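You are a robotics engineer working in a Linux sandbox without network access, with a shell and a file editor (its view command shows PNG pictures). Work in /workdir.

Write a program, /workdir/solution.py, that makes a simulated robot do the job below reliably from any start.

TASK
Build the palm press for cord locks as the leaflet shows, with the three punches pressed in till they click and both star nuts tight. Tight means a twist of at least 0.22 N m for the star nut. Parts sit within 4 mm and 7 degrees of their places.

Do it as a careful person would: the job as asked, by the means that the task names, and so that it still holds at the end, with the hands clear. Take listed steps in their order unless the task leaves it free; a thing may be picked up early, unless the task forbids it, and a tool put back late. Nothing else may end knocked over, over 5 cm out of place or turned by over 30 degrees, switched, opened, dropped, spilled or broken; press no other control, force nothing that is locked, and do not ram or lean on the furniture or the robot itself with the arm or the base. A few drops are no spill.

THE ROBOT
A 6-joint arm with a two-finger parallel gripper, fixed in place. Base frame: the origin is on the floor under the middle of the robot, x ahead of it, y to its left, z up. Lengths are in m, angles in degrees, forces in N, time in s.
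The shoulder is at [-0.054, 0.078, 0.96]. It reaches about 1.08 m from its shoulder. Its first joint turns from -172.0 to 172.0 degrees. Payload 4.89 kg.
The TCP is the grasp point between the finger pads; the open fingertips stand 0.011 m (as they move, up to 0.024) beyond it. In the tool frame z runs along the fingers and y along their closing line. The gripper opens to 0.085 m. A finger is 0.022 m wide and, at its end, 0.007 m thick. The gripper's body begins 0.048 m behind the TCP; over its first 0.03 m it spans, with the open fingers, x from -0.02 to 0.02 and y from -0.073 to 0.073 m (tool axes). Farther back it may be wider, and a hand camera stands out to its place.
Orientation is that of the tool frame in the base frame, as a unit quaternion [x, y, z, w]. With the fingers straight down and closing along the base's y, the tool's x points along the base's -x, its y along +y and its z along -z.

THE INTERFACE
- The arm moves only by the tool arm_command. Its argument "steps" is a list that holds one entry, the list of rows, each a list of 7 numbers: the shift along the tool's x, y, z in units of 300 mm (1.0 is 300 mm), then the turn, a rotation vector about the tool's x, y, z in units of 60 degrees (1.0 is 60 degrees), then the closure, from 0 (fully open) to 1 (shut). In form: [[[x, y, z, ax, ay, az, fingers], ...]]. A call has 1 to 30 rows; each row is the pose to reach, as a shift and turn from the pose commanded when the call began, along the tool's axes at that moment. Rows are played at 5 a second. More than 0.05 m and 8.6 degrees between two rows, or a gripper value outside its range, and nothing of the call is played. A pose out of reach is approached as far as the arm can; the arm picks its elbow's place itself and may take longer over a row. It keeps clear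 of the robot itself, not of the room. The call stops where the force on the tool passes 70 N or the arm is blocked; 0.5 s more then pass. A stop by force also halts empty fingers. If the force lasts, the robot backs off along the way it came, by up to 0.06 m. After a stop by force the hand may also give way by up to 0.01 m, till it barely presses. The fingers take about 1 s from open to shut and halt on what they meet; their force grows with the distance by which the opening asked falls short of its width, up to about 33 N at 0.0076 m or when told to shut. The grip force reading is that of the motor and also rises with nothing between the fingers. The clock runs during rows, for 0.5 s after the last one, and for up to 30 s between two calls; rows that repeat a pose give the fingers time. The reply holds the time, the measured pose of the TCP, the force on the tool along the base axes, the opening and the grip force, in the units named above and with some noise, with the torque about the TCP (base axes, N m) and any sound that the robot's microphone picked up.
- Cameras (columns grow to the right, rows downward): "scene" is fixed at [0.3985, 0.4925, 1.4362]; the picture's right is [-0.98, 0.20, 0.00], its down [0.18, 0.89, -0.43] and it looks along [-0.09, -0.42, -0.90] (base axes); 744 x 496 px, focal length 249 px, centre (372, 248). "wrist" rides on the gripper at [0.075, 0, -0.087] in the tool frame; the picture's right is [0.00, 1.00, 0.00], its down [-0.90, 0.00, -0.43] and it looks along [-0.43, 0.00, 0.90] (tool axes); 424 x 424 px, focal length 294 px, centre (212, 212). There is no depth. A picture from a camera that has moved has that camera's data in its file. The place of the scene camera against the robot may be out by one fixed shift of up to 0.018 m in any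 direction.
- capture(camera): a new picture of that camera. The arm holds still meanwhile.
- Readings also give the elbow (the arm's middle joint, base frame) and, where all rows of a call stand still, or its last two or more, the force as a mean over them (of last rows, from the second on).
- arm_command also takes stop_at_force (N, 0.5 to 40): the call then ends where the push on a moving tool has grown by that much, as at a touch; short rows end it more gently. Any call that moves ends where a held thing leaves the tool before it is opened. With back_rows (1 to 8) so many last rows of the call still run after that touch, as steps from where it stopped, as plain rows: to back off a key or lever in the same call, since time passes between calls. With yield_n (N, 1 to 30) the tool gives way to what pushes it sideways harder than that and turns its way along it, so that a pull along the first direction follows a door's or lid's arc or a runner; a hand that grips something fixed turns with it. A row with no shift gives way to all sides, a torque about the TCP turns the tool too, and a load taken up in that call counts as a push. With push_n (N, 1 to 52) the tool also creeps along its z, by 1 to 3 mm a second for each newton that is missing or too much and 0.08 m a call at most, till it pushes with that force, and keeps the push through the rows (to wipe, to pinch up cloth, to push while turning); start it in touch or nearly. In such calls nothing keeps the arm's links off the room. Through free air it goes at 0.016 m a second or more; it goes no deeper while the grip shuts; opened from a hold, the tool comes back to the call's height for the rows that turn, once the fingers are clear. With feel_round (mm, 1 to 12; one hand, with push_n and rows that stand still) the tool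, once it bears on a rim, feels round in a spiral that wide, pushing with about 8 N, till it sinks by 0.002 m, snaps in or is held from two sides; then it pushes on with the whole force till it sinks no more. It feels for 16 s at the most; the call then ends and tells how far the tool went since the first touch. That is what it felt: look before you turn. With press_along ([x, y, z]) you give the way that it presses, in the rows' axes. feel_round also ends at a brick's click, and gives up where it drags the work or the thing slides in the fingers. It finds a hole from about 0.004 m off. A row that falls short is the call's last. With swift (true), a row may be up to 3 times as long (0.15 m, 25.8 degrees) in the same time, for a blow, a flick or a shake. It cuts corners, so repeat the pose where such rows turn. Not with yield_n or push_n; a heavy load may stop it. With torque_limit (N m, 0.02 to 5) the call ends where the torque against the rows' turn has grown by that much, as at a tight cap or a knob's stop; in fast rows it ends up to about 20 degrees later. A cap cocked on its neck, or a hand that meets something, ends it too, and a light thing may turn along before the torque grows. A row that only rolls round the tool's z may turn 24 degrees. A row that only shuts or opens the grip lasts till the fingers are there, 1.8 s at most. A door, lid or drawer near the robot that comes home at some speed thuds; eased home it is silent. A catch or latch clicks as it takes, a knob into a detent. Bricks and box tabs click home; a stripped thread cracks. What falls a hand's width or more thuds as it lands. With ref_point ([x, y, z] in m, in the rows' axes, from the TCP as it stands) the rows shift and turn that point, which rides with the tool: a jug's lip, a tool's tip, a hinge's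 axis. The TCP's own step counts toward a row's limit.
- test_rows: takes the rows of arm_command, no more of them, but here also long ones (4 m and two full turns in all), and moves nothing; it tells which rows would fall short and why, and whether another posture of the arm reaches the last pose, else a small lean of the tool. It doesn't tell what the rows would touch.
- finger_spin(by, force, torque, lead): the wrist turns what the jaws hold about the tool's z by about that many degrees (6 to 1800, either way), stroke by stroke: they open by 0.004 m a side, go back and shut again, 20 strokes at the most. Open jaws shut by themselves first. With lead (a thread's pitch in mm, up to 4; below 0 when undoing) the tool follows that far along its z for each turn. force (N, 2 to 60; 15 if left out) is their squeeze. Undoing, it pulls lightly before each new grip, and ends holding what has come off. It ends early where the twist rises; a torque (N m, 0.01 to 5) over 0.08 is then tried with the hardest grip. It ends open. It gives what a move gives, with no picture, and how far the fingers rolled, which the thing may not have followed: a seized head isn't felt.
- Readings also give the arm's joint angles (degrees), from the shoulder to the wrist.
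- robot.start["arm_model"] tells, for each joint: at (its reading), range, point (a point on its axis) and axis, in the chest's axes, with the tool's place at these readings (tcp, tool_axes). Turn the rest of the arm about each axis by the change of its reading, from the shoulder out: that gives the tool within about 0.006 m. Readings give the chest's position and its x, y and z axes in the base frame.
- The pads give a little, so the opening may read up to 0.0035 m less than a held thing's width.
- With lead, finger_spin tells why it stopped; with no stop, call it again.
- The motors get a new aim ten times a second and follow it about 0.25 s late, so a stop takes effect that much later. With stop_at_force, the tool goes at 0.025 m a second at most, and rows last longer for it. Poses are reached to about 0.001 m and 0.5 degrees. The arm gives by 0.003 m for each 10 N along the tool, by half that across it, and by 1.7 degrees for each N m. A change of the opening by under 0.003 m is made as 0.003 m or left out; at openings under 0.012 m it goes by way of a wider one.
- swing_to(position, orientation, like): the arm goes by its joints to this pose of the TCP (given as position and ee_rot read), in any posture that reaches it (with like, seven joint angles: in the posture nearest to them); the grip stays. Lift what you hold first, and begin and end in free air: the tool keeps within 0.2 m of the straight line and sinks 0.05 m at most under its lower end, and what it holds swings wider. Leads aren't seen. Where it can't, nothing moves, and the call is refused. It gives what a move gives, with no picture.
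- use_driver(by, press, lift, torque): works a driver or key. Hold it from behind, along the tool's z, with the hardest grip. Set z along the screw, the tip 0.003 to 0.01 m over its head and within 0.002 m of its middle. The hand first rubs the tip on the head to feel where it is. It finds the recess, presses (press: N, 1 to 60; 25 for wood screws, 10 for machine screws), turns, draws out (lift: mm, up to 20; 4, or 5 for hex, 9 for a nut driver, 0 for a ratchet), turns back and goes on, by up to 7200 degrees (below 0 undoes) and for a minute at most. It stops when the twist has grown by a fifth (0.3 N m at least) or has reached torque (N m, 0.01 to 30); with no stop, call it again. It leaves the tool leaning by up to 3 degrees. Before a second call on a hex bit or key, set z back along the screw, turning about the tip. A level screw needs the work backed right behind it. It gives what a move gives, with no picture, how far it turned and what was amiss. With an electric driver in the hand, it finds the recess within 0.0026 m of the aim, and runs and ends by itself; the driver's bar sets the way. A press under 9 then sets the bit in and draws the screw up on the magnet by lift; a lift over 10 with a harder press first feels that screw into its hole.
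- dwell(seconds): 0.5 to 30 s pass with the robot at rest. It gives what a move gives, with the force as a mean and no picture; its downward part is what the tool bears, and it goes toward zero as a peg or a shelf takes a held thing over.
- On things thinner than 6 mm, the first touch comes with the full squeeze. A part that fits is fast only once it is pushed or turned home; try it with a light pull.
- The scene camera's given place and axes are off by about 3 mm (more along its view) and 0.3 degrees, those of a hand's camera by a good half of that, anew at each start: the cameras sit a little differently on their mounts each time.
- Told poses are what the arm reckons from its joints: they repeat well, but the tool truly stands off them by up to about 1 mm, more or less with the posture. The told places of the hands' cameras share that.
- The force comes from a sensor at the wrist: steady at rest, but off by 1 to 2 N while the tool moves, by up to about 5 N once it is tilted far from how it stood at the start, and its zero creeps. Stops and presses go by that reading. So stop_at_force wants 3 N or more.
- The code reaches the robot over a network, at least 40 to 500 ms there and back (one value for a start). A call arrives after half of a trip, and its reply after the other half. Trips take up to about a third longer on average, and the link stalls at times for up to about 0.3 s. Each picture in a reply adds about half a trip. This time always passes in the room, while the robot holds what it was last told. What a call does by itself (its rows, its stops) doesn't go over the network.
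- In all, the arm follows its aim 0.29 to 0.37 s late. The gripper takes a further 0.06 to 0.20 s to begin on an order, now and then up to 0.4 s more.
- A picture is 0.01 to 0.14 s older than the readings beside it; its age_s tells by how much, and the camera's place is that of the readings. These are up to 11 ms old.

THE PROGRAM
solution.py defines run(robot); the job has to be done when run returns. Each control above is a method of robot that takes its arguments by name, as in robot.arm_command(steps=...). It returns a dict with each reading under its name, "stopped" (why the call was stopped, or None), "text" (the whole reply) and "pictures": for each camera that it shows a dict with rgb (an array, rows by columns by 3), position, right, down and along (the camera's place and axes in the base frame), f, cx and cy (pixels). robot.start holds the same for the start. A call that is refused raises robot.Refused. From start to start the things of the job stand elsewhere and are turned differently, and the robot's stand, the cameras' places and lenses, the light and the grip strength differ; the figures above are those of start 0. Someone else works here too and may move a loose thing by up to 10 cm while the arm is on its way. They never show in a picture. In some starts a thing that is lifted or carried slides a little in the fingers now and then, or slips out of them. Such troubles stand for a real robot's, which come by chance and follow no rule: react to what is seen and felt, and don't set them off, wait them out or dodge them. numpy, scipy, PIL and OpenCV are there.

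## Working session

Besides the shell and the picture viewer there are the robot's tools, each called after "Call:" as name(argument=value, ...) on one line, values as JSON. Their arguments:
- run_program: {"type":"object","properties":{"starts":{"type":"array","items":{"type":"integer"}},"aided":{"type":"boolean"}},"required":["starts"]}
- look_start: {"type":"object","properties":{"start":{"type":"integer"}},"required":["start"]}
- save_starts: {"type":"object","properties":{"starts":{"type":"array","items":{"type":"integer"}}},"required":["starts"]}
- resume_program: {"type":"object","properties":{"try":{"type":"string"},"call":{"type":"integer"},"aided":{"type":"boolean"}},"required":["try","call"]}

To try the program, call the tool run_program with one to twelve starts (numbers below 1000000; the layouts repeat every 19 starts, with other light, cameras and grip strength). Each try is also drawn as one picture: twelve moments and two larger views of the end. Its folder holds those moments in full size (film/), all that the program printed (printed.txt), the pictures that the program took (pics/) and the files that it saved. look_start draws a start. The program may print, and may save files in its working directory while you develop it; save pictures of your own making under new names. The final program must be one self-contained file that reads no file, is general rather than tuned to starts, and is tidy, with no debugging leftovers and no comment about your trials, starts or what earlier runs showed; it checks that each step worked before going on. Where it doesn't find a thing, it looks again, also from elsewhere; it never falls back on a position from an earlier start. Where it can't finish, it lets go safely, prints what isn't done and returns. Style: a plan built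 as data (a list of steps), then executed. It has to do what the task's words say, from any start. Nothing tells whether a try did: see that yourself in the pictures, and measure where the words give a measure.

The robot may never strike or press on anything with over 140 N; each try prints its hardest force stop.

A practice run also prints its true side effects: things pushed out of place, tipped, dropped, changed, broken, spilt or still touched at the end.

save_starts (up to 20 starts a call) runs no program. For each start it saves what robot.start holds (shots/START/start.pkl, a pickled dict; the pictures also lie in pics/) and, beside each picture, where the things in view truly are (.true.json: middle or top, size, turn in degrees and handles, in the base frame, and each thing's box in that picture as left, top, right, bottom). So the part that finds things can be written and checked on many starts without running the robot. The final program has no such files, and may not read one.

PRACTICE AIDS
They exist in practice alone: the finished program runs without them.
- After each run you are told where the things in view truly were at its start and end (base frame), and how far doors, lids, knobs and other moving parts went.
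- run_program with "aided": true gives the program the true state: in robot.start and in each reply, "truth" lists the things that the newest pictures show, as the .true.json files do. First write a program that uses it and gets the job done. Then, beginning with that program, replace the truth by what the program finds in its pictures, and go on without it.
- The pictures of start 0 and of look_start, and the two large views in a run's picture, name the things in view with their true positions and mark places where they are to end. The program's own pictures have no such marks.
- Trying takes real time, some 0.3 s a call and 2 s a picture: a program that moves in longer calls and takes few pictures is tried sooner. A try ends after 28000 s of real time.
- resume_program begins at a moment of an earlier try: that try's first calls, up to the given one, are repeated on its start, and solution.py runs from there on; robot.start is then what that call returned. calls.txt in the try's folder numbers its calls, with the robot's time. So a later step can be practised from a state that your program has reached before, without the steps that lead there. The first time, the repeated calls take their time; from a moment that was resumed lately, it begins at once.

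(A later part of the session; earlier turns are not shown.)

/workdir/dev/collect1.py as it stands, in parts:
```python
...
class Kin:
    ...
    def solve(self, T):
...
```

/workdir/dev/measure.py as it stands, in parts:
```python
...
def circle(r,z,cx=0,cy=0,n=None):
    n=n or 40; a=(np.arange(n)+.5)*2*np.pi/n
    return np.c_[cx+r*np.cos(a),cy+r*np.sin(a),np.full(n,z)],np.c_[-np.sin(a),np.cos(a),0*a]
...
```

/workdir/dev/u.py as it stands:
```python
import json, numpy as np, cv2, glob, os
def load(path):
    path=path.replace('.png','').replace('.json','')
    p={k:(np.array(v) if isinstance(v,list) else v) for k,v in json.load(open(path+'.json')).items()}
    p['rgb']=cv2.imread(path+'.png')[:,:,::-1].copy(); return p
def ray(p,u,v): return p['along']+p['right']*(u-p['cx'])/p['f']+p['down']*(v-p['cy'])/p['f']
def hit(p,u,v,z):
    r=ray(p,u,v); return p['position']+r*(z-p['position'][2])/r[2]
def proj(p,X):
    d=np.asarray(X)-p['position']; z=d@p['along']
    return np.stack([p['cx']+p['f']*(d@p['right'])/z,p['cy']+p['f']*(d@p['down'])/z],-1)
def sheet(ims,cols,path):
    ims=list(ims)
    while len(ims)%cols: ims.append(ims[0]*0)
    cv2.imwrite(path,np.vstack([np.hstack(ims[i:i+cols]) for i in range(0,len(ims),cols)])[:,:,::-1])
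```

View /workdir/view/a.png

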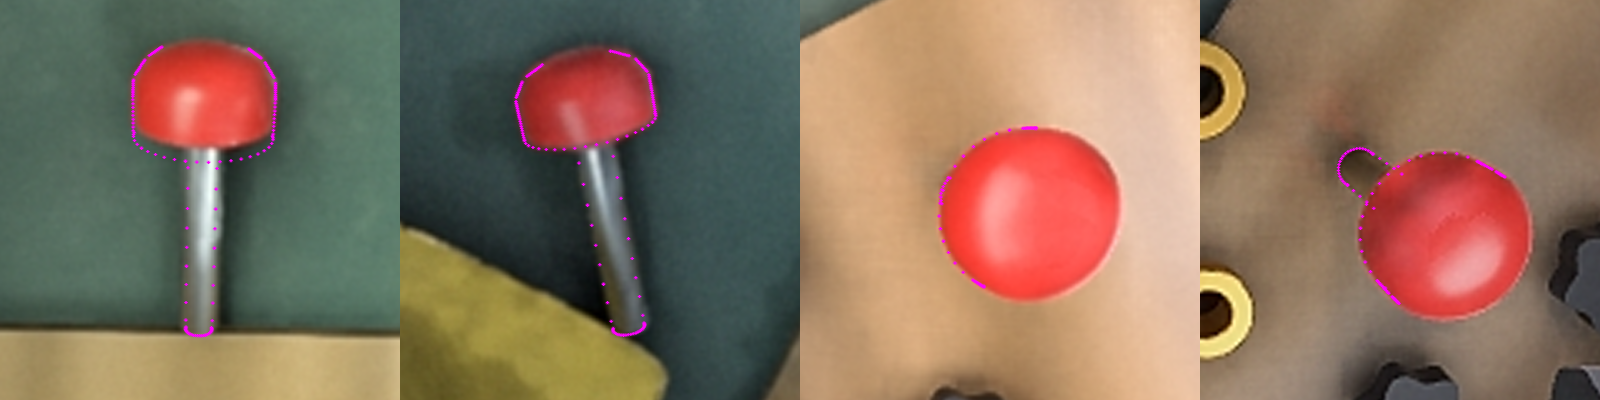

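```bash
mkdir -p /workdir/src; cd /workdir; cat > src/10_geometry.py <<'E'


# ---------------------------------------------------------------- geometry

X, Y, Z = np.eye(3)


def unit(v):
    return v / np.maximum(np.linalg.norm(v, axis=-1, keepdims=True), 1e-9)


def angle(a, b):
    """The angle between two directions, in degrees."""
    return np.degrees(np.arccos(np.clip((unit(a) * unit(b)).sum(-1), -1, 1)))


def spun(rotvec):
    rotvec = np.asarray(rotvec, float)
    return Rotation.from_rotvec(rotvec.reshape(-1, 3)).as_matrix().reshape(rotvec.shape + (3,))


def turn(axis, degrees):
    return spun(np.radians(degrees)[..., None] * unit(np.asarray(axis, float)))


def pose(R=np.eye(3), p=(0, 0, 0)):
    R, p = np.asarray(R, float), np.asarray(p, float)
    T = np.zeros(np.broadcast_shapes(R.shape[:-2], p.shape[:-1]) + (4, 4))
    T[..., :3, :3], T[..., :3, 3], T[..., 3, 3] = R, p, 1
    return T


def shifted(T, by):
    return pose(T[..., :3, :3], T[..., :3, 3] + by)


def inverse(T):
    back = np.swapaxes(T[..., :3, :3], -1, -2)
    return pose(back, -(back @ T[..., :3, 3:])[..., 0])


def carry(T, points):
    """Points (..., n, 3) of a frame, as seen from outside it."""
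    return points @ np.swapaxes(T[..., :3, :3], -1, -2) + T[..., None, :3, 3]


def swing(a, b):
    """The least rotation that takes direction a to direction b."""
    axis = np.cross(a, b)
    return turn(axis if np.linalg.norm(axis) > 1e-6 else np.cross(a, X + Y / 3), angle(a, b))


def between(A, B, share):
    """Poses on the straight way from A to B."""
    share = np.asarray(share, float)[..., None]
    rotvec = Rotation.from_matrix(A[:3, :3].T @ B[:3, :3]).as_rotvec()
    return pose(A[:3, :3] @ spun(rotvec * share), A[:3, 3] + (B[:3, 3] - A[:3, 3]) * share)


def outside(*gaps):
    """Joins the signed gaps along square axes into one signed distance."""
    beyond = np.sqrt(sum(np.maximum(g, 0) ** 2 for g in gaps))
    return beyond + np.minimum(functools.reduce(np.maximum, gaps), 0)


def spread(low, high, step, least=1):
    """Evenly spread values, each in the middle of its share of the range."""
    n = max(least, int(round((high - low) / step)))
    return low + (high - low) * (np.arange(n) + .5) / n


class Shape:
    """A solid about its z axis, made of simple pieces, less its bores.

    cones: (x, r0, z0, r1, z1, paint); bores: (x, r, z0, z1); slab: (half x, half y, z0, z1);
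    star: (mean r, lobe, z0, z1); dome: (r, z0, height).
    """

    def __init__(self, paint, cones=(), bores=(), slab=None, star=None, dome=None):
        self.cones, self.bores, self.slab, self.star, self.dome = cones, bores, slab, star, dome
        faces = self._faces(paint)
        self.skin, self.normals, self.paints = (np.concatenate(column) for column in zip(*faces))
        self.bottom, self.top = self.skin[:, 2].min(), self.skin[:, 2].max()
        self.reach = np.linalg.norm(self.skin, axis=1).max()
        bare = self.distance(self.skin + .4 * self.normals) > 0
        self.skin, self.normals, self.paints = self.skin[bare], self.normals[bare], self.paints[bare]
        self.creases, self.crease_steps = (np.concatenate(column) for column in zip(*self._creases()))
        self.sight = np.r_[0, np.geomspace(.8, min(2 * self.reach, 60), 8)].astype(np.float32)

    def _star(self, bearing):
        return self.star[0] + self.star[1] * np.cos(6 * bearing)

    def distance(self, P, solid=False):
        x, y, z = P[..., 0], P[..., 1], P[..., 2]
        radii = {at: np.sqrt((x - at) ** 2 + y * y) for at in {0} | {c[0] for c in (*self.cones, *self.bores)}}
        pieces = [outside(radii[at] - (r0 if r0 == r1 else r0 + (r1 - r0) * np.clip((z - z0) / (z1 - z0), 0, 1)),
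                          np.maximum(z0 - z, z - z1)) for at, r0, z0, r1, z1, _ in self.cones]
        if self.slab:
            a, b, z0, z1 = self.slab
            pieces.append(outside(abs(x) - a, abs(y) - b, np.maximum(z0 - z, z - z1)))
        if self.star:
            rim = self.star[0] + self.star[1] if solid else self._star(np.arctan2(y, x))
            pieces.append(outside(radii[0] - rim, np.maximum(self.star[2] - z, z - self.star[3])))
        if self.dome:
            r, z0, height = self.dome
            pieces.append(np.maximum((np.hypot(radii[0] / r, (z - z0) / height) - 1) * height, z0 - z))
        d = functools.reduce(np.minimum, pieces)
        for at, r, z0, z1 in () if solid else self.bores:
            floor = z - z0 if z0 > self.bottom + .1 else r
            d = np.maximum(d, np.minimum(r - radii[at], floor))
        return d

    def _faces(self, paint):
        """Points, normals and paints that cover the surface evenly."""
        step = 5. if self.slab else 2.6
        faces = []

        def ring(at, r, z, outward, upward, colour):
            a = spread(0, 2 * np.pi, step / np.mean(r(np.arange(9.)) if callable(r) else r), 3)
            spoke = np.c_[np.cos(a), np.sin(a), 0 * a]
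            points = spoke * (r(a)[:, None] if callable(r) else r) + [at, 0, z]
            faces.append((points, unit(spoke * outward + Z * upward), np.full(len(a), PAINTS.index(colour))))

        for at, r0, z0, r1, z1, colour in self.cones:
            for z in spread(z0, z1, step):
                ring(at, r0 + (r1 - r0) * (z - z0) / (z1 - z0), z, 1, 0, colour)
            for r, z, side in ((r0, z0, -1), (r1, z1, 1)):
                for inner in spread(0, r, step):
                    ring(at, inner, z, 0, side, colour)
        if self.star:
            for z in spread(*self.star[2:], step):
                ring(0, self._star, z, 1, 0, paint)
            for z, side in zip(self.star[2:], (-1, 1)):
                for inner in spread(0, self.star[0] - 1, step):
                    ring(0, inner, z, 0, side, paint)
        if self.dome:
            r, z0, height = self.dome
            for a in np.arccos(spread(0, 1, step / r) ** .7):
                ring(0, r * np.cos(a), z0 + height * np.sin(a), np.cos(a) / r, np.sin(a) / height, paint)
        if self.slab:
            a, b, z0, z1 = self.slab
            spans = [(-a, a), (-b, b), (z0, z1)]
            for axis, side in itertools.product(range(3), range(2)):
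                lines = [[span[side]] if k == axis else spread(*span, step) for k, span in enumerate(spans)]
                points = np.array(list(itertools.product(*lines)))
                normals = np.tile(np.eye(3)[axis] * (2 * side - 1), (len(points), 1))
                faces.append((points, normals, np.full(len(points), PAINTS.index(paint))))
        drilled = [np.all([np.hypot(p[:, 0] - at, p[:, 1]) > r for at, r, _, _ in self.bores] + [p[:, 0] < 1e3], 0)
                   | (p[:, 2] < min([z0 for _, _, z0, _ in self.bores], default=0) - 1) for p, _, _ in faces]
        return [(p[k], n[k], c[k]) for (p, n, c), k in zip(faces, drilled)]

    def _creases(self):
        """Points on the sharp edges, each with the step along its edge that it stands for."""
        ends = [(at, r, z) for at, r0, z0, r1, z1, _ in self.cones for r, z in ((r0, z0), (r1, z1))]
        ends += [(0, *self.dome[:2])] if self.dome else []
        rims = [end for end in ends if ends.count(end) == 1]
        rims += [(at, r, z) for at, r, z0, z1 in self.bores for z in (z0, z1)]
        loops = []
        for at, r, z in rims:
            a = spread(0, 2 * np.pi, 2.6 / r, 12)
            loops.append(np.c_[at + r * np.cos(a), r * np.sin(a), 0 * a + z])
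        for z in self.star[2:] if self.star else ():
            a = spread(0, 2 * np.pi, np.pi / 30)
            loops.append(np.c_[self._star(a) * np.cos(a), self._star(a) * np.sin(a), 0 * a + z])
        edges = [(p, (np.roll(p, -1, 0) - np.roll(p, 1, 0)) / 2) for p in loops]
        if self.slab:
            a, b, z0, z1 = self.slab
            for z, side in itertools.product((z0, z1), (-1, 1)):
                for along, half, middle in ((X, a, [0, side * b, z]), (Y, b, [side * a, 0, z])):
                    t = spread(-half, half, 5)
                    edges.append((middle + t[:, None] * along, np.tile(along * (t[1] - t[0]), (len(t), 1))))
        return edges

    def outline(self, eyes):
        """The edges that show from each of the eyes (h, 3): points, steps along them, which are in sight."""
        count = len(eyes)
        points = [np.broadcast_to(self.creases, (count,) + self.creases.shape)]
        steps = [np.broadcast_to(self.crease_steps, points[0].shape)]
        real = [np.ones(points[0].shape[:2], bool)]
        for at, r0, z0, r1, z1, _ in self.cones:
            e = eyes - X * at
            graze = (r0 + (r1 - r0) * (e[:, 2] - z0) / (z1 - z0)) / np.hypot(e[:, 0], e[:, 1] + 1e-9)
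            share = spread(0, 1, (4.5 if self.slab else 2.6) / (z1 - z0), 2)[:, None]
            for side in (1, -1):
                a = np.arctan2(e[:, 1], e[:, 0]) + side * np.arccos(np.clip(graze, -1, 1))
                spoke = np.c_[np.cos(a), np.sin(a), 0 * a][:, None]
                run = spoke * (r1 - r0) + Z * (z1 - z0)
                points.append(spoke * r0 + [at, 0, z0] + run * share)
                steps.append(np.broadcast_to(run / len(share), points[-1].shape))
                real.append(np.repeat(abs(graze[:, None]) < .9, len(share), 1))
        if self.dome:
            r, z0, height = self.dome
            scale = np.array([r, r, height])
            e = unit((eyes - Z * z0) / scale)[:, None]
            a = spread(-np.pi / 2, np.pi / 2, np.pi / 20)[:, None]
            level = unit(np.cross(Z, e + 1e-6))
            crest = np.cross(e, level)
            points.append((crest * np.cos(a) + level * np.sin(a)) * scale + Z * z0)
            steps.append((level * np.cos(a) - crest * np.sin(a)) * scale * np.pi / 20)
            real.append(np.ones((count, len(a)), bool))
        points = np.concatenate(points, 1)
        return points, np.concatenate(steps, 1), np.concatenate(real, 1) & self.in_sight(points, eyes)

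    def in_sight(self, points, eyes):
        toward = unit(eyes[:, None] - points).astype(np.float32)
        probes = points.astype(np.float32)[:, :, None] + toward[:, :, None] * self.sight[:, None]
        return self.distance(probes).min(-1) > -.25


def drum(r, z0, z1, paint, at=0):
    return at, r, z0, r, z1, paint


def holes(z0, z1, *places):
    """Bores at each (x, r) and at its mirror image."""
    return [(at, r, z0, z1) for x, r in places for at in sorted({-x, x})]


POST, NEST = 78, 40
PLATE_TOP, POCKET_FLOOR, SHOULDER, STUD_TOP = 18.6, 10.6, 119, 142
BOARD_THICKNESS = 8.8

# Each part has its origin in its middle and its z pointing up as it is built in. The origin of the base,
# the board and the rack lies on the board's top, and x runs along the row of posts.
SHAPES = {
    'cup': Shape('white', [drum(14, -11, 11, 'white')], [(0, 8.2, -5, 11)]),
    'collar': Shape('yellow', [drum(14.5, -5.3, 5.3, 'yellow')], [(0, 7.5, -5.3, 5.3)]),
    'spring': Shape('green', [drum(12.2, -17, 17, 'green')], [(0, 8.6, -17, 17)]),
    'bush': Shape('brass', [drum(13.5, -.3, 9.7, 'brass'), drum(9.7, -9.7, -.3, 'brass')], [(0, 7.5, -9.7, 9.7)]),
    'punch': Shape('black', [drum(10.1, 6, 16, 'black'), drum(5.7, -10, 6, 'steel'), (0, 4.4, -16, 5.7, -10, 'steel')]),
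    'nut': Shape('black', [drum(10, -8, -3, 'black')], [(0, 4, -8, 8)], star=(16.5, 1.8, -3, 8)),
    'rod': Shape('red', [drum(19, 22.5, 34, 'red'), drum(5.7, -43.5, 22.5, 'steel')], dome=(19, 34, 9.5)),
    'ram': Shape('red', (), holes(-5.8, 5.8, (0, 6.2), (NEST, 6.2), (POST, 10.2)), slab=(98, 19, -5.8, 5.8)),
    'bridge': Shape('blue', (), holes(-5.8, 5.8, (0, 6.5), (POST, 4.5)), slab=(98, 15, -5.8, 5.8)),
    'base': Shape('grey', [drum(r, z0, z1, 'steel', at) for at in (-POST, POST)
                           for r, z0, z1 in ((6.9, PLATE_TOP, SHOULDER), (3.9, SHOULDER, STUD_TOP))],
                  holes(POCKET_FLOOR, PLATE_TOP, (0, 14.4), (NEST, 14.4)), slab=(100, 45, 3.4, PLATE_TOP)),
    'rack': Shape('wood', (), holes(0, 16, (25, 6.5), (75, 6.5)), slab=(100, 20, 0, 16)),
    'board': Shape('wood', slab=(350, 135, -BOARD_THICKNESS, 0)),
}
E
cat > src/00_head.py <<'E'
"""Builds the palm press for cord locks in the order of its leaflet.

Lengths are in millimetres and poses are 4 x 4 matrices in the robot's base frame.
"""
import functools
import itertools
from dataclasses import dataclass, field

import cv2
import numpy as np
from scipy import ndimage
from scipy.spatial.transform import Rotation

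PAINTS = ('wood', 'table', 'grey', 'white', 'yellow', 'green', 'brass', 'black', 'steel', 'red', 'blue')
E
python3 - <<'E'
import re
s=open('src/10_geometry.py').read()
s=s.replace("""        faces = self._faces(paint)
        self.skin, self.normals, self.paints = (np.concatenate(column) for column in zip(*faces))
        self.bottom, self.top = self.skin[:, 2].min(), self.skin[:, 2].max()
        self.reach = np.linalg.norm(self.skin, axis=1).max()
        bare = self.distance(self.skin + .4 * self.normals) > 0
        self.skin, self.normals, self.paints = self.skin[bare], self.normals[bare], self.paints[bare]
""","""        skin, normals, paints = (np.concatenate(column) for column in zip(*self._faces(paint)))
        self.bottom, self.top = skin[:, 2].min(), skin[:, 2].max()
        self.reach = np.linalg.norm(skin, axis=1).max()
        bare = (self.distance(skin + .4 * normals) > 0) & (self.distance(skin - .4 * normals) < 0)
        self.skin, self.normals, self.paints = skin[bare], normals[bare], paints[bare]
""")
i=s.index("        drilled = ["); j=s.index("    def _creases")
s=s[:i]+"        return faces\n\n"+s[j:]
open('src/10_geometry.py','w').write(s)
E
cat > src/20_camera.py <<'E'


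# ---------------------------------------------------------------- the hand and its camera

FULL_OPENING = 85.
FINGER_HALF_WIDTH = 11.


def fingertip(opening):
    """How far the fingertips stand beyond the TCP: they ride on swinging links."""
    return np.sqrt(57.1 ** 2 - (opening / 2 - 4.9) ** 2) - 32


def finger_boxes(opening):
    """Boxes (low corner, high corner) in the tool frame around the finger on the +y side."""
    inner, tip, w = opening / 2, fingertip(opening), FINGER_HALF_WIDTH
    return [((-w, inner, tip - 14), (w, inner + 8, tip)),
            ((-w, inner, tip - 38), (w, inner + 14, tip - 14)),
            ((-14, inner + 4, tip - 50), (14, inner + 26, tip - 38)),
            ((-19.5, max(inner - 3, 0), tip - 68), (19.5, inner + 32, tip - 50)),
            ((-19.5, 0, -107), (19.5, max(inner + 32, 66), max(tip - 68, -48)))]


class View:
    """One picture of the hand's camera."""

    def __init__(self, picture, tool, opening, mount):
        self.told = pose(np.c_[picture['right'], picture['down'], picture['along']],
                         1000 * np.asarray(picture['position']))
        self.tool, self.mount = tool, mount
        self.f, self.centre = picture['f'], np.array([picture['cx'], picture['cy']]) - .5
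        self.rgb = cv2.GaussianBlur(np.asarray(picture['rgb'], np.float32), (0, 0), .6)
        self.image = 255 * (self.rgb / 255) ** .7
        self.whole = np.pad(np.ones(np.array(self.rgb.shape[:2]) - 6, np.float32), 3)
        self.past_hand = self.whole.copy()
        for box, side in itertools.product(finger_boxes(opening), (1, -1)):
            corners = np.array(list(itertools.product(*zip(*box)))) * [1, side, 1]
            hull = cv2.convexHull(np.round(self.project(carry(tool, corners))).astype(np.int32))
            cv2.fillConvexPoly(self.past_hand, hull, 0)
        self.past_hand = cv2.erode(self.past_hand, np.ones((13, 13)), borderValue=1)
        self.paint = paint_odds(self.rgb, self.past_hand)

    @property
    def frame(self):
        """The camera's pose, with the error of its mount taken out."""
        return self.told @ self.mount

    @property
    def eye(self):
        return self.frame[:3, 3]

    def project(self, points):
        frame = self.frame
        q = (points - frame[:3, 3]) @ frame[:3, :3]
        return q[..., :2] * self.f / np.maximum(q[..., 2:], 5) + self.centre

    def read(self, layer, pixels):
        """A layer's values at the pixels, zero outside the picture."""
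        flat = pixels.astype(np.float32).reshape(-1, 2)
        rows = np.concatenate([flat, np.zeros((-len(flat) % 256, 2), np.float32)]).reshape(-1, 256, 2)
        values = cv2.remap(layer, rows, None, cv2.INTER_LINEAR)
        return values.reshape(-1, *layer.shape[2:])[:len(flat)].reshape(pixels.shape[:-1] + layer.shape[2:])

    def shows(self, points):
        return self.read(self.past_hand, self.project(points)) > .5
E
cat > src/30_fit.py <<'E'


# ---------------------------------------------------------------- fitting shapes to pictures

class Sighting:
    """The outline of a shape at several poses, and the edges that lie near it in one view.

    Edges behind the screens, which are (shape, pose) pairs, are left out. A held part is in front of the fingers.
    """

    def __init__(self, shape, poses, view, screens=(), held=False):
        self.shape, self.view = shape, view
        self.eyes = carry(inverse(poses), view.eye[None])[:, 0]
        self.points, self.steps, self.shown = shape.outline(self.eyes)
        self.usable, self.screens = view.whole if held else view.past_hand, screens
        self.shown &= self.unscreened(carry(poses, self.points))

    def unscreened(self, points):
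        view = self.view
        clear = view.read(self.usable, view.project(points)) > .5
        middle = points.mean((0, 1))
        size = np.linalg.norm(points - middle, axis=-1).max()
        for shape, T in self.screens:
            line = middle + unit(view.eye - middle) * np.arange(0, 150, 6)[:, None]
            near = shape.distance(carry(inverse(T), line)) < size + 4
            if near.any():
                depths = np.arange(max(6 * near.argmax() - 6, 2), 150 - 6 * near[::-1].argmax() + 6, 4.)
                probes = points[:, :, None] + unit(view.eye - points)[:, :, None] * depths[:, None]
                clear &= shape.distance(carry(inverse(T), probes).astype(np.float32)).min(-1) > -.2
        return clear

    def match(self, poses, reach):
        """Finds the best edge within reach (mm) across each outline point."""
        view, frame = self.view, self.view.frame
        self.world = carry(poses, self.points)
        q = (self.world - frame[:3, 3]) @ frame[:3, :3]
        q[..., 2] = np.maximum(q[..., 2], 5)
        pixels = view.project(self.world)
        run = view.project(carry(poses, self.points + .1 * self.steps)) - pixels
        normal = unit(run)[..., ::-1] * [1, -1]
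        self.scale = view.f / np.median(q[..., 2])
        self.length = self.shown * np.linalg.norm(run, axis=-1) * 10 / self.scale
        self.reach = max(reach * self.scale, 1.5)
        stride = max(.5, self.reach / 8)
        offsets = stride * np.arange(-np.ceil(self.reach / stride) - 2, np.ceil(self.reach / stride) + 3)
        seen = self.length > 0
        profile = view.read(view.image, pixels[seen][:, None] + normal[seen][:, None] * offsets[:, None])
        rise = np.sqrt(((profile[:, 2:] - profile[:, :-2]) ** 2).sum(-1)) / max(1, 2 * stride) ** .5
        before, here, after = rise[:, :-2], rise[:, 1:-1], rise[:, 2:]
        merit = ((here >= before) & (here > after)) * np.minimum(here, 30) * np.exp(
            -1.5 * (offsets[2:-2] / self.reach) ** 2)
        at = np.arange(len(merit)), merit.argmax(1)
        apex = .5 * (before[at] - after[at]) / np.minimum(before[at] - 2 * here[at] + after[at], -1e-6)
        self.miss, self.strength = np.zeros(seen.shape), np.zeros(seen.shape)
        self.miss[seen] = offsets[2:-2][at[1]] + stride * np.clip(apex, -.5, .5)
        self.strength[seen] = np.clip((here[at] - 3.5) / 12, 0, 1) * (merit[at] > 0)
        pull = np.concatenate([normal, -(normal * q[..., :2]).sum(-1, keepdims=True) / q[..., 2:]], -1)
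        self.pull = (pull * view.f / q[..., 2:]) @ frame[:3, :3].T
        self.weight = self.length * self.strength / (1 + (self.miss / (.45 * self.reach)) ** 2) ** 2 / 2.6
        return self

    def slopes(self, pivots):
        """How each miss changes with a shift, and with a turn about the pivots."""
        return np.concatenate([self.pull, np.cross(self.world - pivots[..., None, :], self.pull)], -1)

    def agreement(self):
        """The length of outline that lies on an edge, and the length in sight."""
        width = max(.7, .45 * self.scale)
        return (self.length * self.strength * np.exp(-.5 * (self.miss / width) ** 2)).sum(1), self.length.sum(1)

    def colouring(self, poses):
        """The area of skin that has the right paint, and the area in sight."""
        shape, view = self.shape, self.view
        keep = slice(None, None, max(1, len(shape.skin) // 160) | 1)
        skin = np.broadcast_to(shape.skin[keep], (len(poses),) + shape.skin[keep].shape)
        facing = (unit(self.eyes[:, None] - skin) * shape.normals[keep]).sum(-1)
        world = carry(poses, skin)
        area = np.maximum(facing - .15, 0) * shape.in_sight(skin, self.eyes) * self.unscreened(world)
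        odds, pixels = np.zeros(area.shape), view.project(world)
        for paint in set(shape.paints):
            which = shape.paints[keep] == paint
            odds[:, which] = view.read(view.paint[paint], pixels[:, which])
        return (area * odds).sum(1), area.sum(1)


def nudged(poses, step):
    return pose(spun(step[..., 3:]) @ poses[..., :3, :3], poses[..., :3, 3] + step[..., :3])


def refine(shape, poses, views, reaches, stiffness=None, **options):
    """Moves each pose till the shape's outline lies on the views' edges. Stiffness (6 x 6) ties it to its start."""
    moved = np.zeros((len(poses), 6))
    stiffness = np.zeros((6, 6)) if stiffness is None else stiffness
    damping = np.diag([.3, .3, .3, 60, 60, 60])
    for count, reach in enumerate(reaches):
        if count % 2 == 0:
            sightings = [Sighting(shape, poses, view, **options) for view in views]
        normal, drive = stiffness + damping, -moved @ stiffness
        for s in sightings:
            slopes = s.match(poses, reach).slopes(poses[:, :3, 3])
            weighted = np.swapaxes(slopes * s.weight[..., None], 1, 2)
            normal, drive = normal + weighted @ slopes, drive + (weighted @ s.miss[..., None])[..., 0]
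        step = np.linalg.solve(normal, drive[..., None])[..., 0]
        poses, moved = nudged(poses, step), moved + step
    return poses


def judge(shape, poses, views, **options):
    """For each pose, the share of its outline that lies on edges and the share of its skin in the right paint."""
    sightings = [Sighting(shape, poses, view, **options).match(poses, 1) for view in views]
    on_edge, length = sum(np.array(s.agreement()) for s in sightings)
    painted, area = sum(np.array(s.colouring(poses)) for s in sightings)
    return on_edge / (length + 10), painted / (area + 1)


def calibrate(things, views, mount, reaches=(3, 2, 1.5, 1, 1, 1)):
    """Fits the camera's mount along with the things [shape, pose], changing both in place."""
    error = np.r_[mount[:3, 3], Rotation.from_matrix(mount[:3, :3]).as_rotvec()]
    prior = np.diag([.5] * 3 + [1e5] * 3)
    for reach in reaches:
        size = 6 * len(things) + 6
        normal, drive = np.diag(np.tile([.3, .3, .3, 60, 60, 60], len(things) + 1)), np.zeros(size)
        normal[-6:, -6:] += prior
        drive[-6:] -= prior @ error
        for (k, (shape, T)), view in itertools.product(enumerate(things), views):
            if view.shows(carry(T, shape.creases[::8])).mean() > .25:
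                s = Sighting(shape, T[None], view).match(T[None], reach)
                by_camera = (s.slopes(view.eye)[0].reshape(-1, 2, 3) @ view.frame[:3, :3]).reshape(-1, 6)
                slopes = np.c_[s.slopes(T[:3, 3])[0], -by_camera]
                columns = np.r_[6 * k:6 * k + 6, size - 6:size]
                normal[np.ix_(columns, columns)] += slopes.T @ (slopes * s.weight[0, :, None])
                drive[columns] += slopes.T @ (s.weight[0] * s.miss[0])
        step = np.linalg.solve(normal, drive).reshape(-1, 6)
        for (_, T), own in zip(things, step):
            T[:] = nudged(T, own)
        error += step[-1]
        mount[:] = pose(spun(error[3:]), error[:3])
E
cat > dev/lib.py <<'E'
import glob, pickle, json, sys, time, os
for _f in sorted(glob.glob('/workdir/src/*.py')): exec(compile(open(_f).read(),_f,'exec'))
sys.path.insert(0,'/workdir/dev')
from u import load, sheet
np.set_printoptions(suppress=True,precision=2,linewidth=170)
NAME={'nest cup':'cup','stop collar':'collar','die spring':'spring','guide bush':'bush','punch':'punch','star nut':'nut','red ram bar':'ram','blue bridge':'bridge','push rod':'rod','press base':'base'}
BASE={0:(680,300),1:(780,300),2:(630,300),3:(730,200),4:(630,250),5:(680,250),6:(680,300),7:(730,200),8:(680,300),9:(630,250),10:(630,250),11:(580,300),12:(680,250),13:(730,300),14:(730,300),15:(580,250),16:(730,200),17:(630,300),18:(730,250)}
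if 'paint_odds' not in globals():
    def paint_odds(rgb,m): return np.ones((len(PAINTS),)+rgb.shape[:2],np.float32)
def dataset(s,mount=None):
    d=sorted(glob.glob(f'/workdir/runs/00[7-9]_start{s}'))[-1]; log=pickle.load(open(d+'/log.pkl','rb'))
    f=[x for x in sorted(glob.glob(d+'/pics/*wrist.png')) if '/000_' not in x]; truth={}; views=[]; mount=np.eye(4) if mount is None else mount
    for l,x in zip(log,f):
        r=l['reading']; views.append(View(load(x),pose(Rotation.from_quat(r['ee_rot']).as_matrix(),np.array(r['position'])*1000),r['opening']*1000,mount))
        for t in l['truth']: truth[(t['name'],tuple(t['centre']))]=t
    return views,list(truth.values()),mount
def overlay(v,things,P=None,h=40,s=320,held=False):
    u0,v0=v.project(np.array(P,float)) if P is not None else (212,212); k=s/(2*h)
    im=cv2.warpAffine(v.rgb,np.array([[1/k,0,u0-h],[0,1/k,v0-h]]),(s,s),flags=cv2.INTER_CUBIC|cv2.WARP_INVERSE_MAP).clip(0,255).astype(np.uint8)
    for kd,T in things:
        g=Sighting(SHAPES[kd],T[None],v,held=held)
        for a in (v.project(carry(T,g.points[0][g.shown[0]]))-[u0-h,v0-h])*k:
            if abs(a).max()<2000: cv2.circle(im,(int(a[0]*4),int(a[1]*4)),3,(255,0,255),-1,16,2)
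    return im
E
cat > dev/label.py <<'E'
from lib import *
for s in map(int,sys.argv[1:]):
    t0=time.time(); views,truth,mount=dataset(s)
    B=pose(turn(Z,90),[*BASE[s%19],749]); things=[('base',B),('rack',shifted(B,[70,-245,0]))]
    calibrate([(SHAPES[k],T) for k,T in things],views[1:],mount,(4,3,2,1.5,1))
    out=[]
    for t in truth:
        k=NAME[t['name']]; c=np.array(t['centre'])*1000
        if k=='base': continue
        vs=[v for v in views[1:] if v.shows(c)]; vs.sort(key=lambda v:np.linalg.norm(v.eye-c)); vs=vs[:5]
        if k in('ram','bridge'): H=np.array([turn(Z,t['yaw'])@turn(a,t['tilt']) for a in (X,-X,Y,-Y,X+Y,X-Y,Y-X,-X-Y,X+Y/3,X-Y/3,Y/3-X,-X-Y/3)])
        elif t['tilt'] in(0,180): H=np.array([turn(X,t['tilt'])@turn(Z,a) for a in ((0,15,30,45) if k=='nut' else (0,))])
        else: H=np.array([turn(Z,az)@turn(Y,t['tilt'])@turn(Z,a) for az in range(0,360,20) for a in ((0,20,40) if k=='nut' else (0,))])
        P=refine(SHAPES[k],pose(H,c+Z*.5),vs,(3,2.5,2,1.5,1,1),np.diag([3,3,3,50,50,50])); e,_=judge(SHAPES[k],P,vs); T=P[e.argmax()]
        things.append((k,T)); d=T[:3,3]-c; dt=angle(T[:3,2],Z)-t['tilt']
        if np.linalg.norm(d)>2.3 or abs(dt)>4 or e.max()<.5: out.append(f"{k} t{t['tilt']} d{d.round(1)} dt{dt:.0f} e{e.max():.2f} n{len(vs)}")
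    calibrate([(SHAPES[k],T) for k,T in things if k not in('spring','punch','rod')],views[1:],mount,(1.5,1,1))
    print(s,f'{time.time()-t0:.0f}s',mount[:3,3],B[:3,3]-[*BASE[s%19],749],'; '.join(out),flush=True)
    pickle.dump((things,mount),open(f'/workdir/dev/lab{s}.pkl','wb'))
E
cd dev; export OMP_NUM_THREADS=1 OPENBLAS_NUM_THREADS=1; (python3 label.py $(seq 19 28) > /tmp/a.txt 2>&1 & python3 label.py $(seq 29 37) > /tmp/b.txt 2>&1; wait); cat /tmp/a.txt /tmp/b.txt
```

```text
19 1s [ 1.09  0.51 -3.21] [-0.01  0.   -0.26] 
20 1s [-0.57 -0.97  4.1 ] [ 0.05 -0.6  -1.06] 
21 1s [-0.61 -1.41 -0.95] [ 1.39  0.6  -0.06] bush t180 d[0.9 0.3 0.5] dt-6 e0.55 n2
22 1s [-1.99  0.52 -0.79] [-0.2   0.06  0.48] 
23 1s [-1.36 -0.33 -1.7 ] [ 0.22  0.01 -0.28] 
24 1s [0.75 0.36 0.66] [-0.6  -0.11 -0.51] 
25 1s [-0.97 -1.24  0.73] [-1.13  0.12 -1.12] 
26 1s [ 1.64 -2.9   1.4 ] [-0.02  0.63  0.62] 
27 1s [0.81 1.31 0.71] [-0.61 -0.35 -0.33] 
28 1s [0.68 0.42 0.88] [0.42 1.19 0.39] 
29 1s [-1.09  0.59 -0.03] [ 0.37  0.15 -0.45] 
30 1s [-1.02  1.17 -2.33] [-0.07  0.28  0.43] 
31 1s [-0.5   0.81  1.46] [-0.61 -0.06  0.59] bridge t0 d[-1.4  0.3  4.4] dt3 e0.80 n5; cup t0 d[-0.9 -0.1  0.8] dt3 e0.49 n3; cup t0 d[-0.5  0.6  1.1] dt3 e0.44 n4; collar t0 d[-0.1 -0.4  0.8] dt5 e0.47 n4; spring t0 d[-0.2 -0.   0.7] dt1 e0.41 n5; collar t0 d[-0.5  0.3  0.7] dt4 e0.50 n4; bush t0 d[-0.2 -0.   2.4] dt2 e0.52 n5; rod t79 d[-0.3 -0.6  0.6] dt3 e0.32 n4; punch t52 d[ 0.1 -0.1  0.8] dt2 e0.47 n5; punch t78 d[-0.4  0.4  1.1] dt-2 e0.43 n5
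32 1s [-0.78  0.67  0.94] [-0.27  0.44 -0.57] spring t90 d[-0.1 -0.8  0.1] dt-2 e0.48 n5
33 1s [-1.05  0.87 -1.61] [0.67 0.66 0.  ] 
34 1s [ 1.36 -0.41  1.52] [-0.24 -0.19  0.18] 
35 1s [-1.99  0.44  0.36] [-0.54  0.07 -0.35] 
36 1s [-1.14  1.04 -1.36] [ 0.63 -0.59 -0.04] 
37 1s [-2.06 -1.2   1.87] [-0.08 -0.43  0.11] 
```

```bash
cd /workdir/dev; cat > labmask.py <<'E'
from lib import *
def render(v,things,B):
    """label image by sphere tracing; -1 unknown"""
    h,w=v.rgb.shape[:2]; vv,uu=np.mgrid[:h,:w]; F=v.frame
    D=unit(np.stack([(uu-v.centre[0])/v.f,(vv-v.centre[1])/v.f,np.ones((h,w))],-1)@F[:3,:3].T)
    depth=(740-v.eye[2])/np.minimum(D[...,2],-1e-3); P=carry(inverse(B),v.eye+D*depth[...,None])
    lab=np.where((abs(P[...,0])<385)&(P[...,1]<175)&(P[...,1]>-215),1,-1); obj=np.full((h,w),-1)
    for n,(k,T) in enumerate([('board',pose(turn(Z,90),[*B[:2,3],748.8]))]+list(things)):
        sh=SHAPES[k]; Q=carry(T,sh.skin)
        if ((Q-v.eye)@F[:3,2]).min()<10 and k!='board': continue
        uv=v.project(Q); lo=np.clip(uv.min(0)-8,0,424).astype(int); hi=np.clip(uv.max(0)+8,0,424).astype(int)
        if k=='board': lo,hi=(0,0),(424,424)
        if hi[0]<=lo[0] or hi[1]<=lo[1]: continue
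        sl=np.s_[lo[1]:hi[1],lo[0]:hi[0]]; d=(D[sl].reshape(-1,3)@T[:3,:3]).astype(np.float32); e=carry(inverse(T),v.eye[None])[0].astype(np.float32)
        t=np.zeros(len(d),np.float32); act=np.arange(len(d)); hit=np.zeros(len(d),bool); far=depth[sl].ravel()
        for i in range(70):
            g=sh.distance(e+d[act]*t[act,None]); hit[act[g<.12]]=True; t[act]+=g*.95; act=act[(g>=.12)&(t[act]<far[act])]
            if not len(act): break
        p=e+d*t[:,None]; paint=np.full(len(d),np.bincount(sh.paints).argmax())
        if k=='punch': paint=np.where(p[:,2]>5.8,7,8)
        if k=='rod': paint=np.where(p[:,2]>22.3,9,8)
        if k=='base': paint=np.where(p[:,2]>19,8,2)
        bore=sh.distance(p,True)<-.4
        paint=np.where(bore,-2,paint)
        hit=hit.reshape(lab[sl].shape); lab[sl][hit]=paint.reshape(hit.shape)[hit]; depth[sl][hit]=t.reshape(hit.shape)[hit]; obj[sl][hit]=n
    return lab,obj
if __name__=='__main__':
  for s in map(int,sys.argv[1:]):
    things,mount=pickle.load(open(f'lab{s}.pkl','rb')); views,_,_=dataset(s,mount)
    out=[]
    for v in views:
        lab,obj=render(v,things,things[0][1]); lab[v.past_hand<.5]=-1; out.append((v.rgb.round().astype(np.uint8),lab.astype(np.int8),obj.astype(np.int8),v.past_hand.astype(np.uint8)))
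    pickle.dump(out,open(f'mask{s}.pkl','wb'))
E
export OMP_NUM_THREADS=1 OPENBLAS_NUM_THREADS=1; time (python3 labmask.py $(seq 19 28) & python3 labmask.py $(seq 29 37); wait)
python3 - <<'E'
from lib import *
rng=np.random.default_rng(0); C=[[] for _ in PAINTS]
for s in range(19,38):
    M=pickle.load(open(f'mask{s}.pkl','rb')); row=[]
    for rgb,lab,obj,ph in M:
        L=np.log(rgb+4.)
        if (lab==0).sum()<2000: continue
        w=np.median(L[lab==0],0); t=np.median(L[lab==1],0) if (lab==1).sum()>500 else w*np.nan; row.append(np.r_[np.exp(w)-4,w[0]-w[1],w[2]-w[1],t[0]-t[1],t[2]-t[1],t[1]-w[1]])
        for c in range(len(PAINTS)):
            m=cv2.erode((lab==c).astype(np.uint8),np.ones((3,3)))>0
            if m.any(): x=L[m]-w; C[c].append(x[rng.integers(len(x),size=min(len(x),60))])
    print(s,np.nanmedian(row,0),np.nanstd(row,0)[[1,3,4,5,6]])
col=[(200,150,100),(60,120,90),(120,140,170),(255,255,255),(255,255,0),(0,255,0),(255,140,0),(160,0,200),(0,255,255),(255,0,0),(0,80,255)]
A=np.zeros((700,700,3),np.uint8); Bm=A.copy()
for c in [9,10,0,1,2,5,4,6,7,8,3]:
    x=np.vstack(C[c]); x=x[rng.integers(len(x),size=3500)]; a=x[:,0]-x[:,1]; b=x[:,2]-x[:,1]
    A[np.clip(450-b*220,0,699).astype(int),np.clip(400+a*220,0,699).astype(int)]=col[c]
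    Bm[np.clip(130-x[:,1]*220,0,699).astype(int),np.clip(400+b*250,0,699).astype(int)]=col[c]
sheet([A,Bm],2,'../view/a.png')
E
```

```text
19 [202.   162.   123.     0.22  -0.28  -0.14  -0.08  -0.36] [15.34  0.01  0.03  0.01  0.01]
20 [168.   143.   116.     0.16  -0.21  -0.17  -0.04  -0.34] [15.23  0.02  0.03  0.01  0.  ]
21 [155.   138.   106.     0.12  -0.25  -0.22   0.01  -0.43] [25.25  0.03  0.04  0.02  0.02]
22 [170.   146.   122.     0.16  -0.18  -0.2   -0.01  -0.32] [9.84 0.01 0.02 0.01 0.01]
23 [200.   169.   134.     0.16  -0.23  -0.17  -0.07  -0.42] [11.71  0.01  0.02  0.01  0.01]
24 [173.   143.   107.     0.18  -0.28  -0.17  -0.1   -0.35] [13.64  0.01  0.03  0.01  0.01]
25 [128.   103.    78.     0.21  -0.23  -0.19   0.01  -0.39] [16.67  0.02  0.02  0.02  0.02]
26 [156.   132.    94.     0.15  -0.3   -0.22  -0.08  -0.64] [23.64  0.02  0.03  0.03  0.02]
27 [166.   143.   109.     0.15  -0.26  -0.21  -0.08  -0.36] [13.84  0.02  0.03  0.01  0.01]
28 [188.   155.   119.     0.19  -0.25  -0.15  -0.1   -0.37] [11.95  0.01  0.02  0.01  0.01]
29 [170.   149.   122.     0.15  -0.21  -0.19  -0.04  -0.37] [14.7   0.02  0.04  0.02  0.01]
30 [187.   171.   133.     0.09  -0.24  -0.27  -0.03  -0.43] [22.07  0.02  0.03  0.01  0.01]
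31 [186.   166.   116.     0.11  -0.35  -0.23  -0.14  -0.44] [21.81  0.02  0.03  0.01  0.01]
32 [234.   195.   139.     0.18  -0.31  -0.15  -0.14  -0.45] [26.04  0.05  0.03  0.01  0.01]
33 [170.   139.    94.     0.18  -0.31  -0.18  -0.11  -0.44] [25.11  0.03  0.03  0.02  0.03]
34 [165.   145.   114.     0.12  -0.25  -0.21  -0.02  -0.43] [19.95  0.02  0.04  0.02  0.01]
35 [164.   144.   102.     0.14  -0.31  -0.18  -0.14  -0.33] [14.22  0.02  0.04  0.01  0.01]
36 [190.   164.   125.     0.15  -0.28  -0.19  -0.09  -0.36] [15.9   0.02  0.04  0.02  0.01]
37 [178.   150.5  119.     0.16  -0.23  -0.18  -0.05  -0.32] [9.23 0.02 0.04 0.01 0.01]
real	0m15.647s
user	0m28.309s
sys	0m1.351s
```

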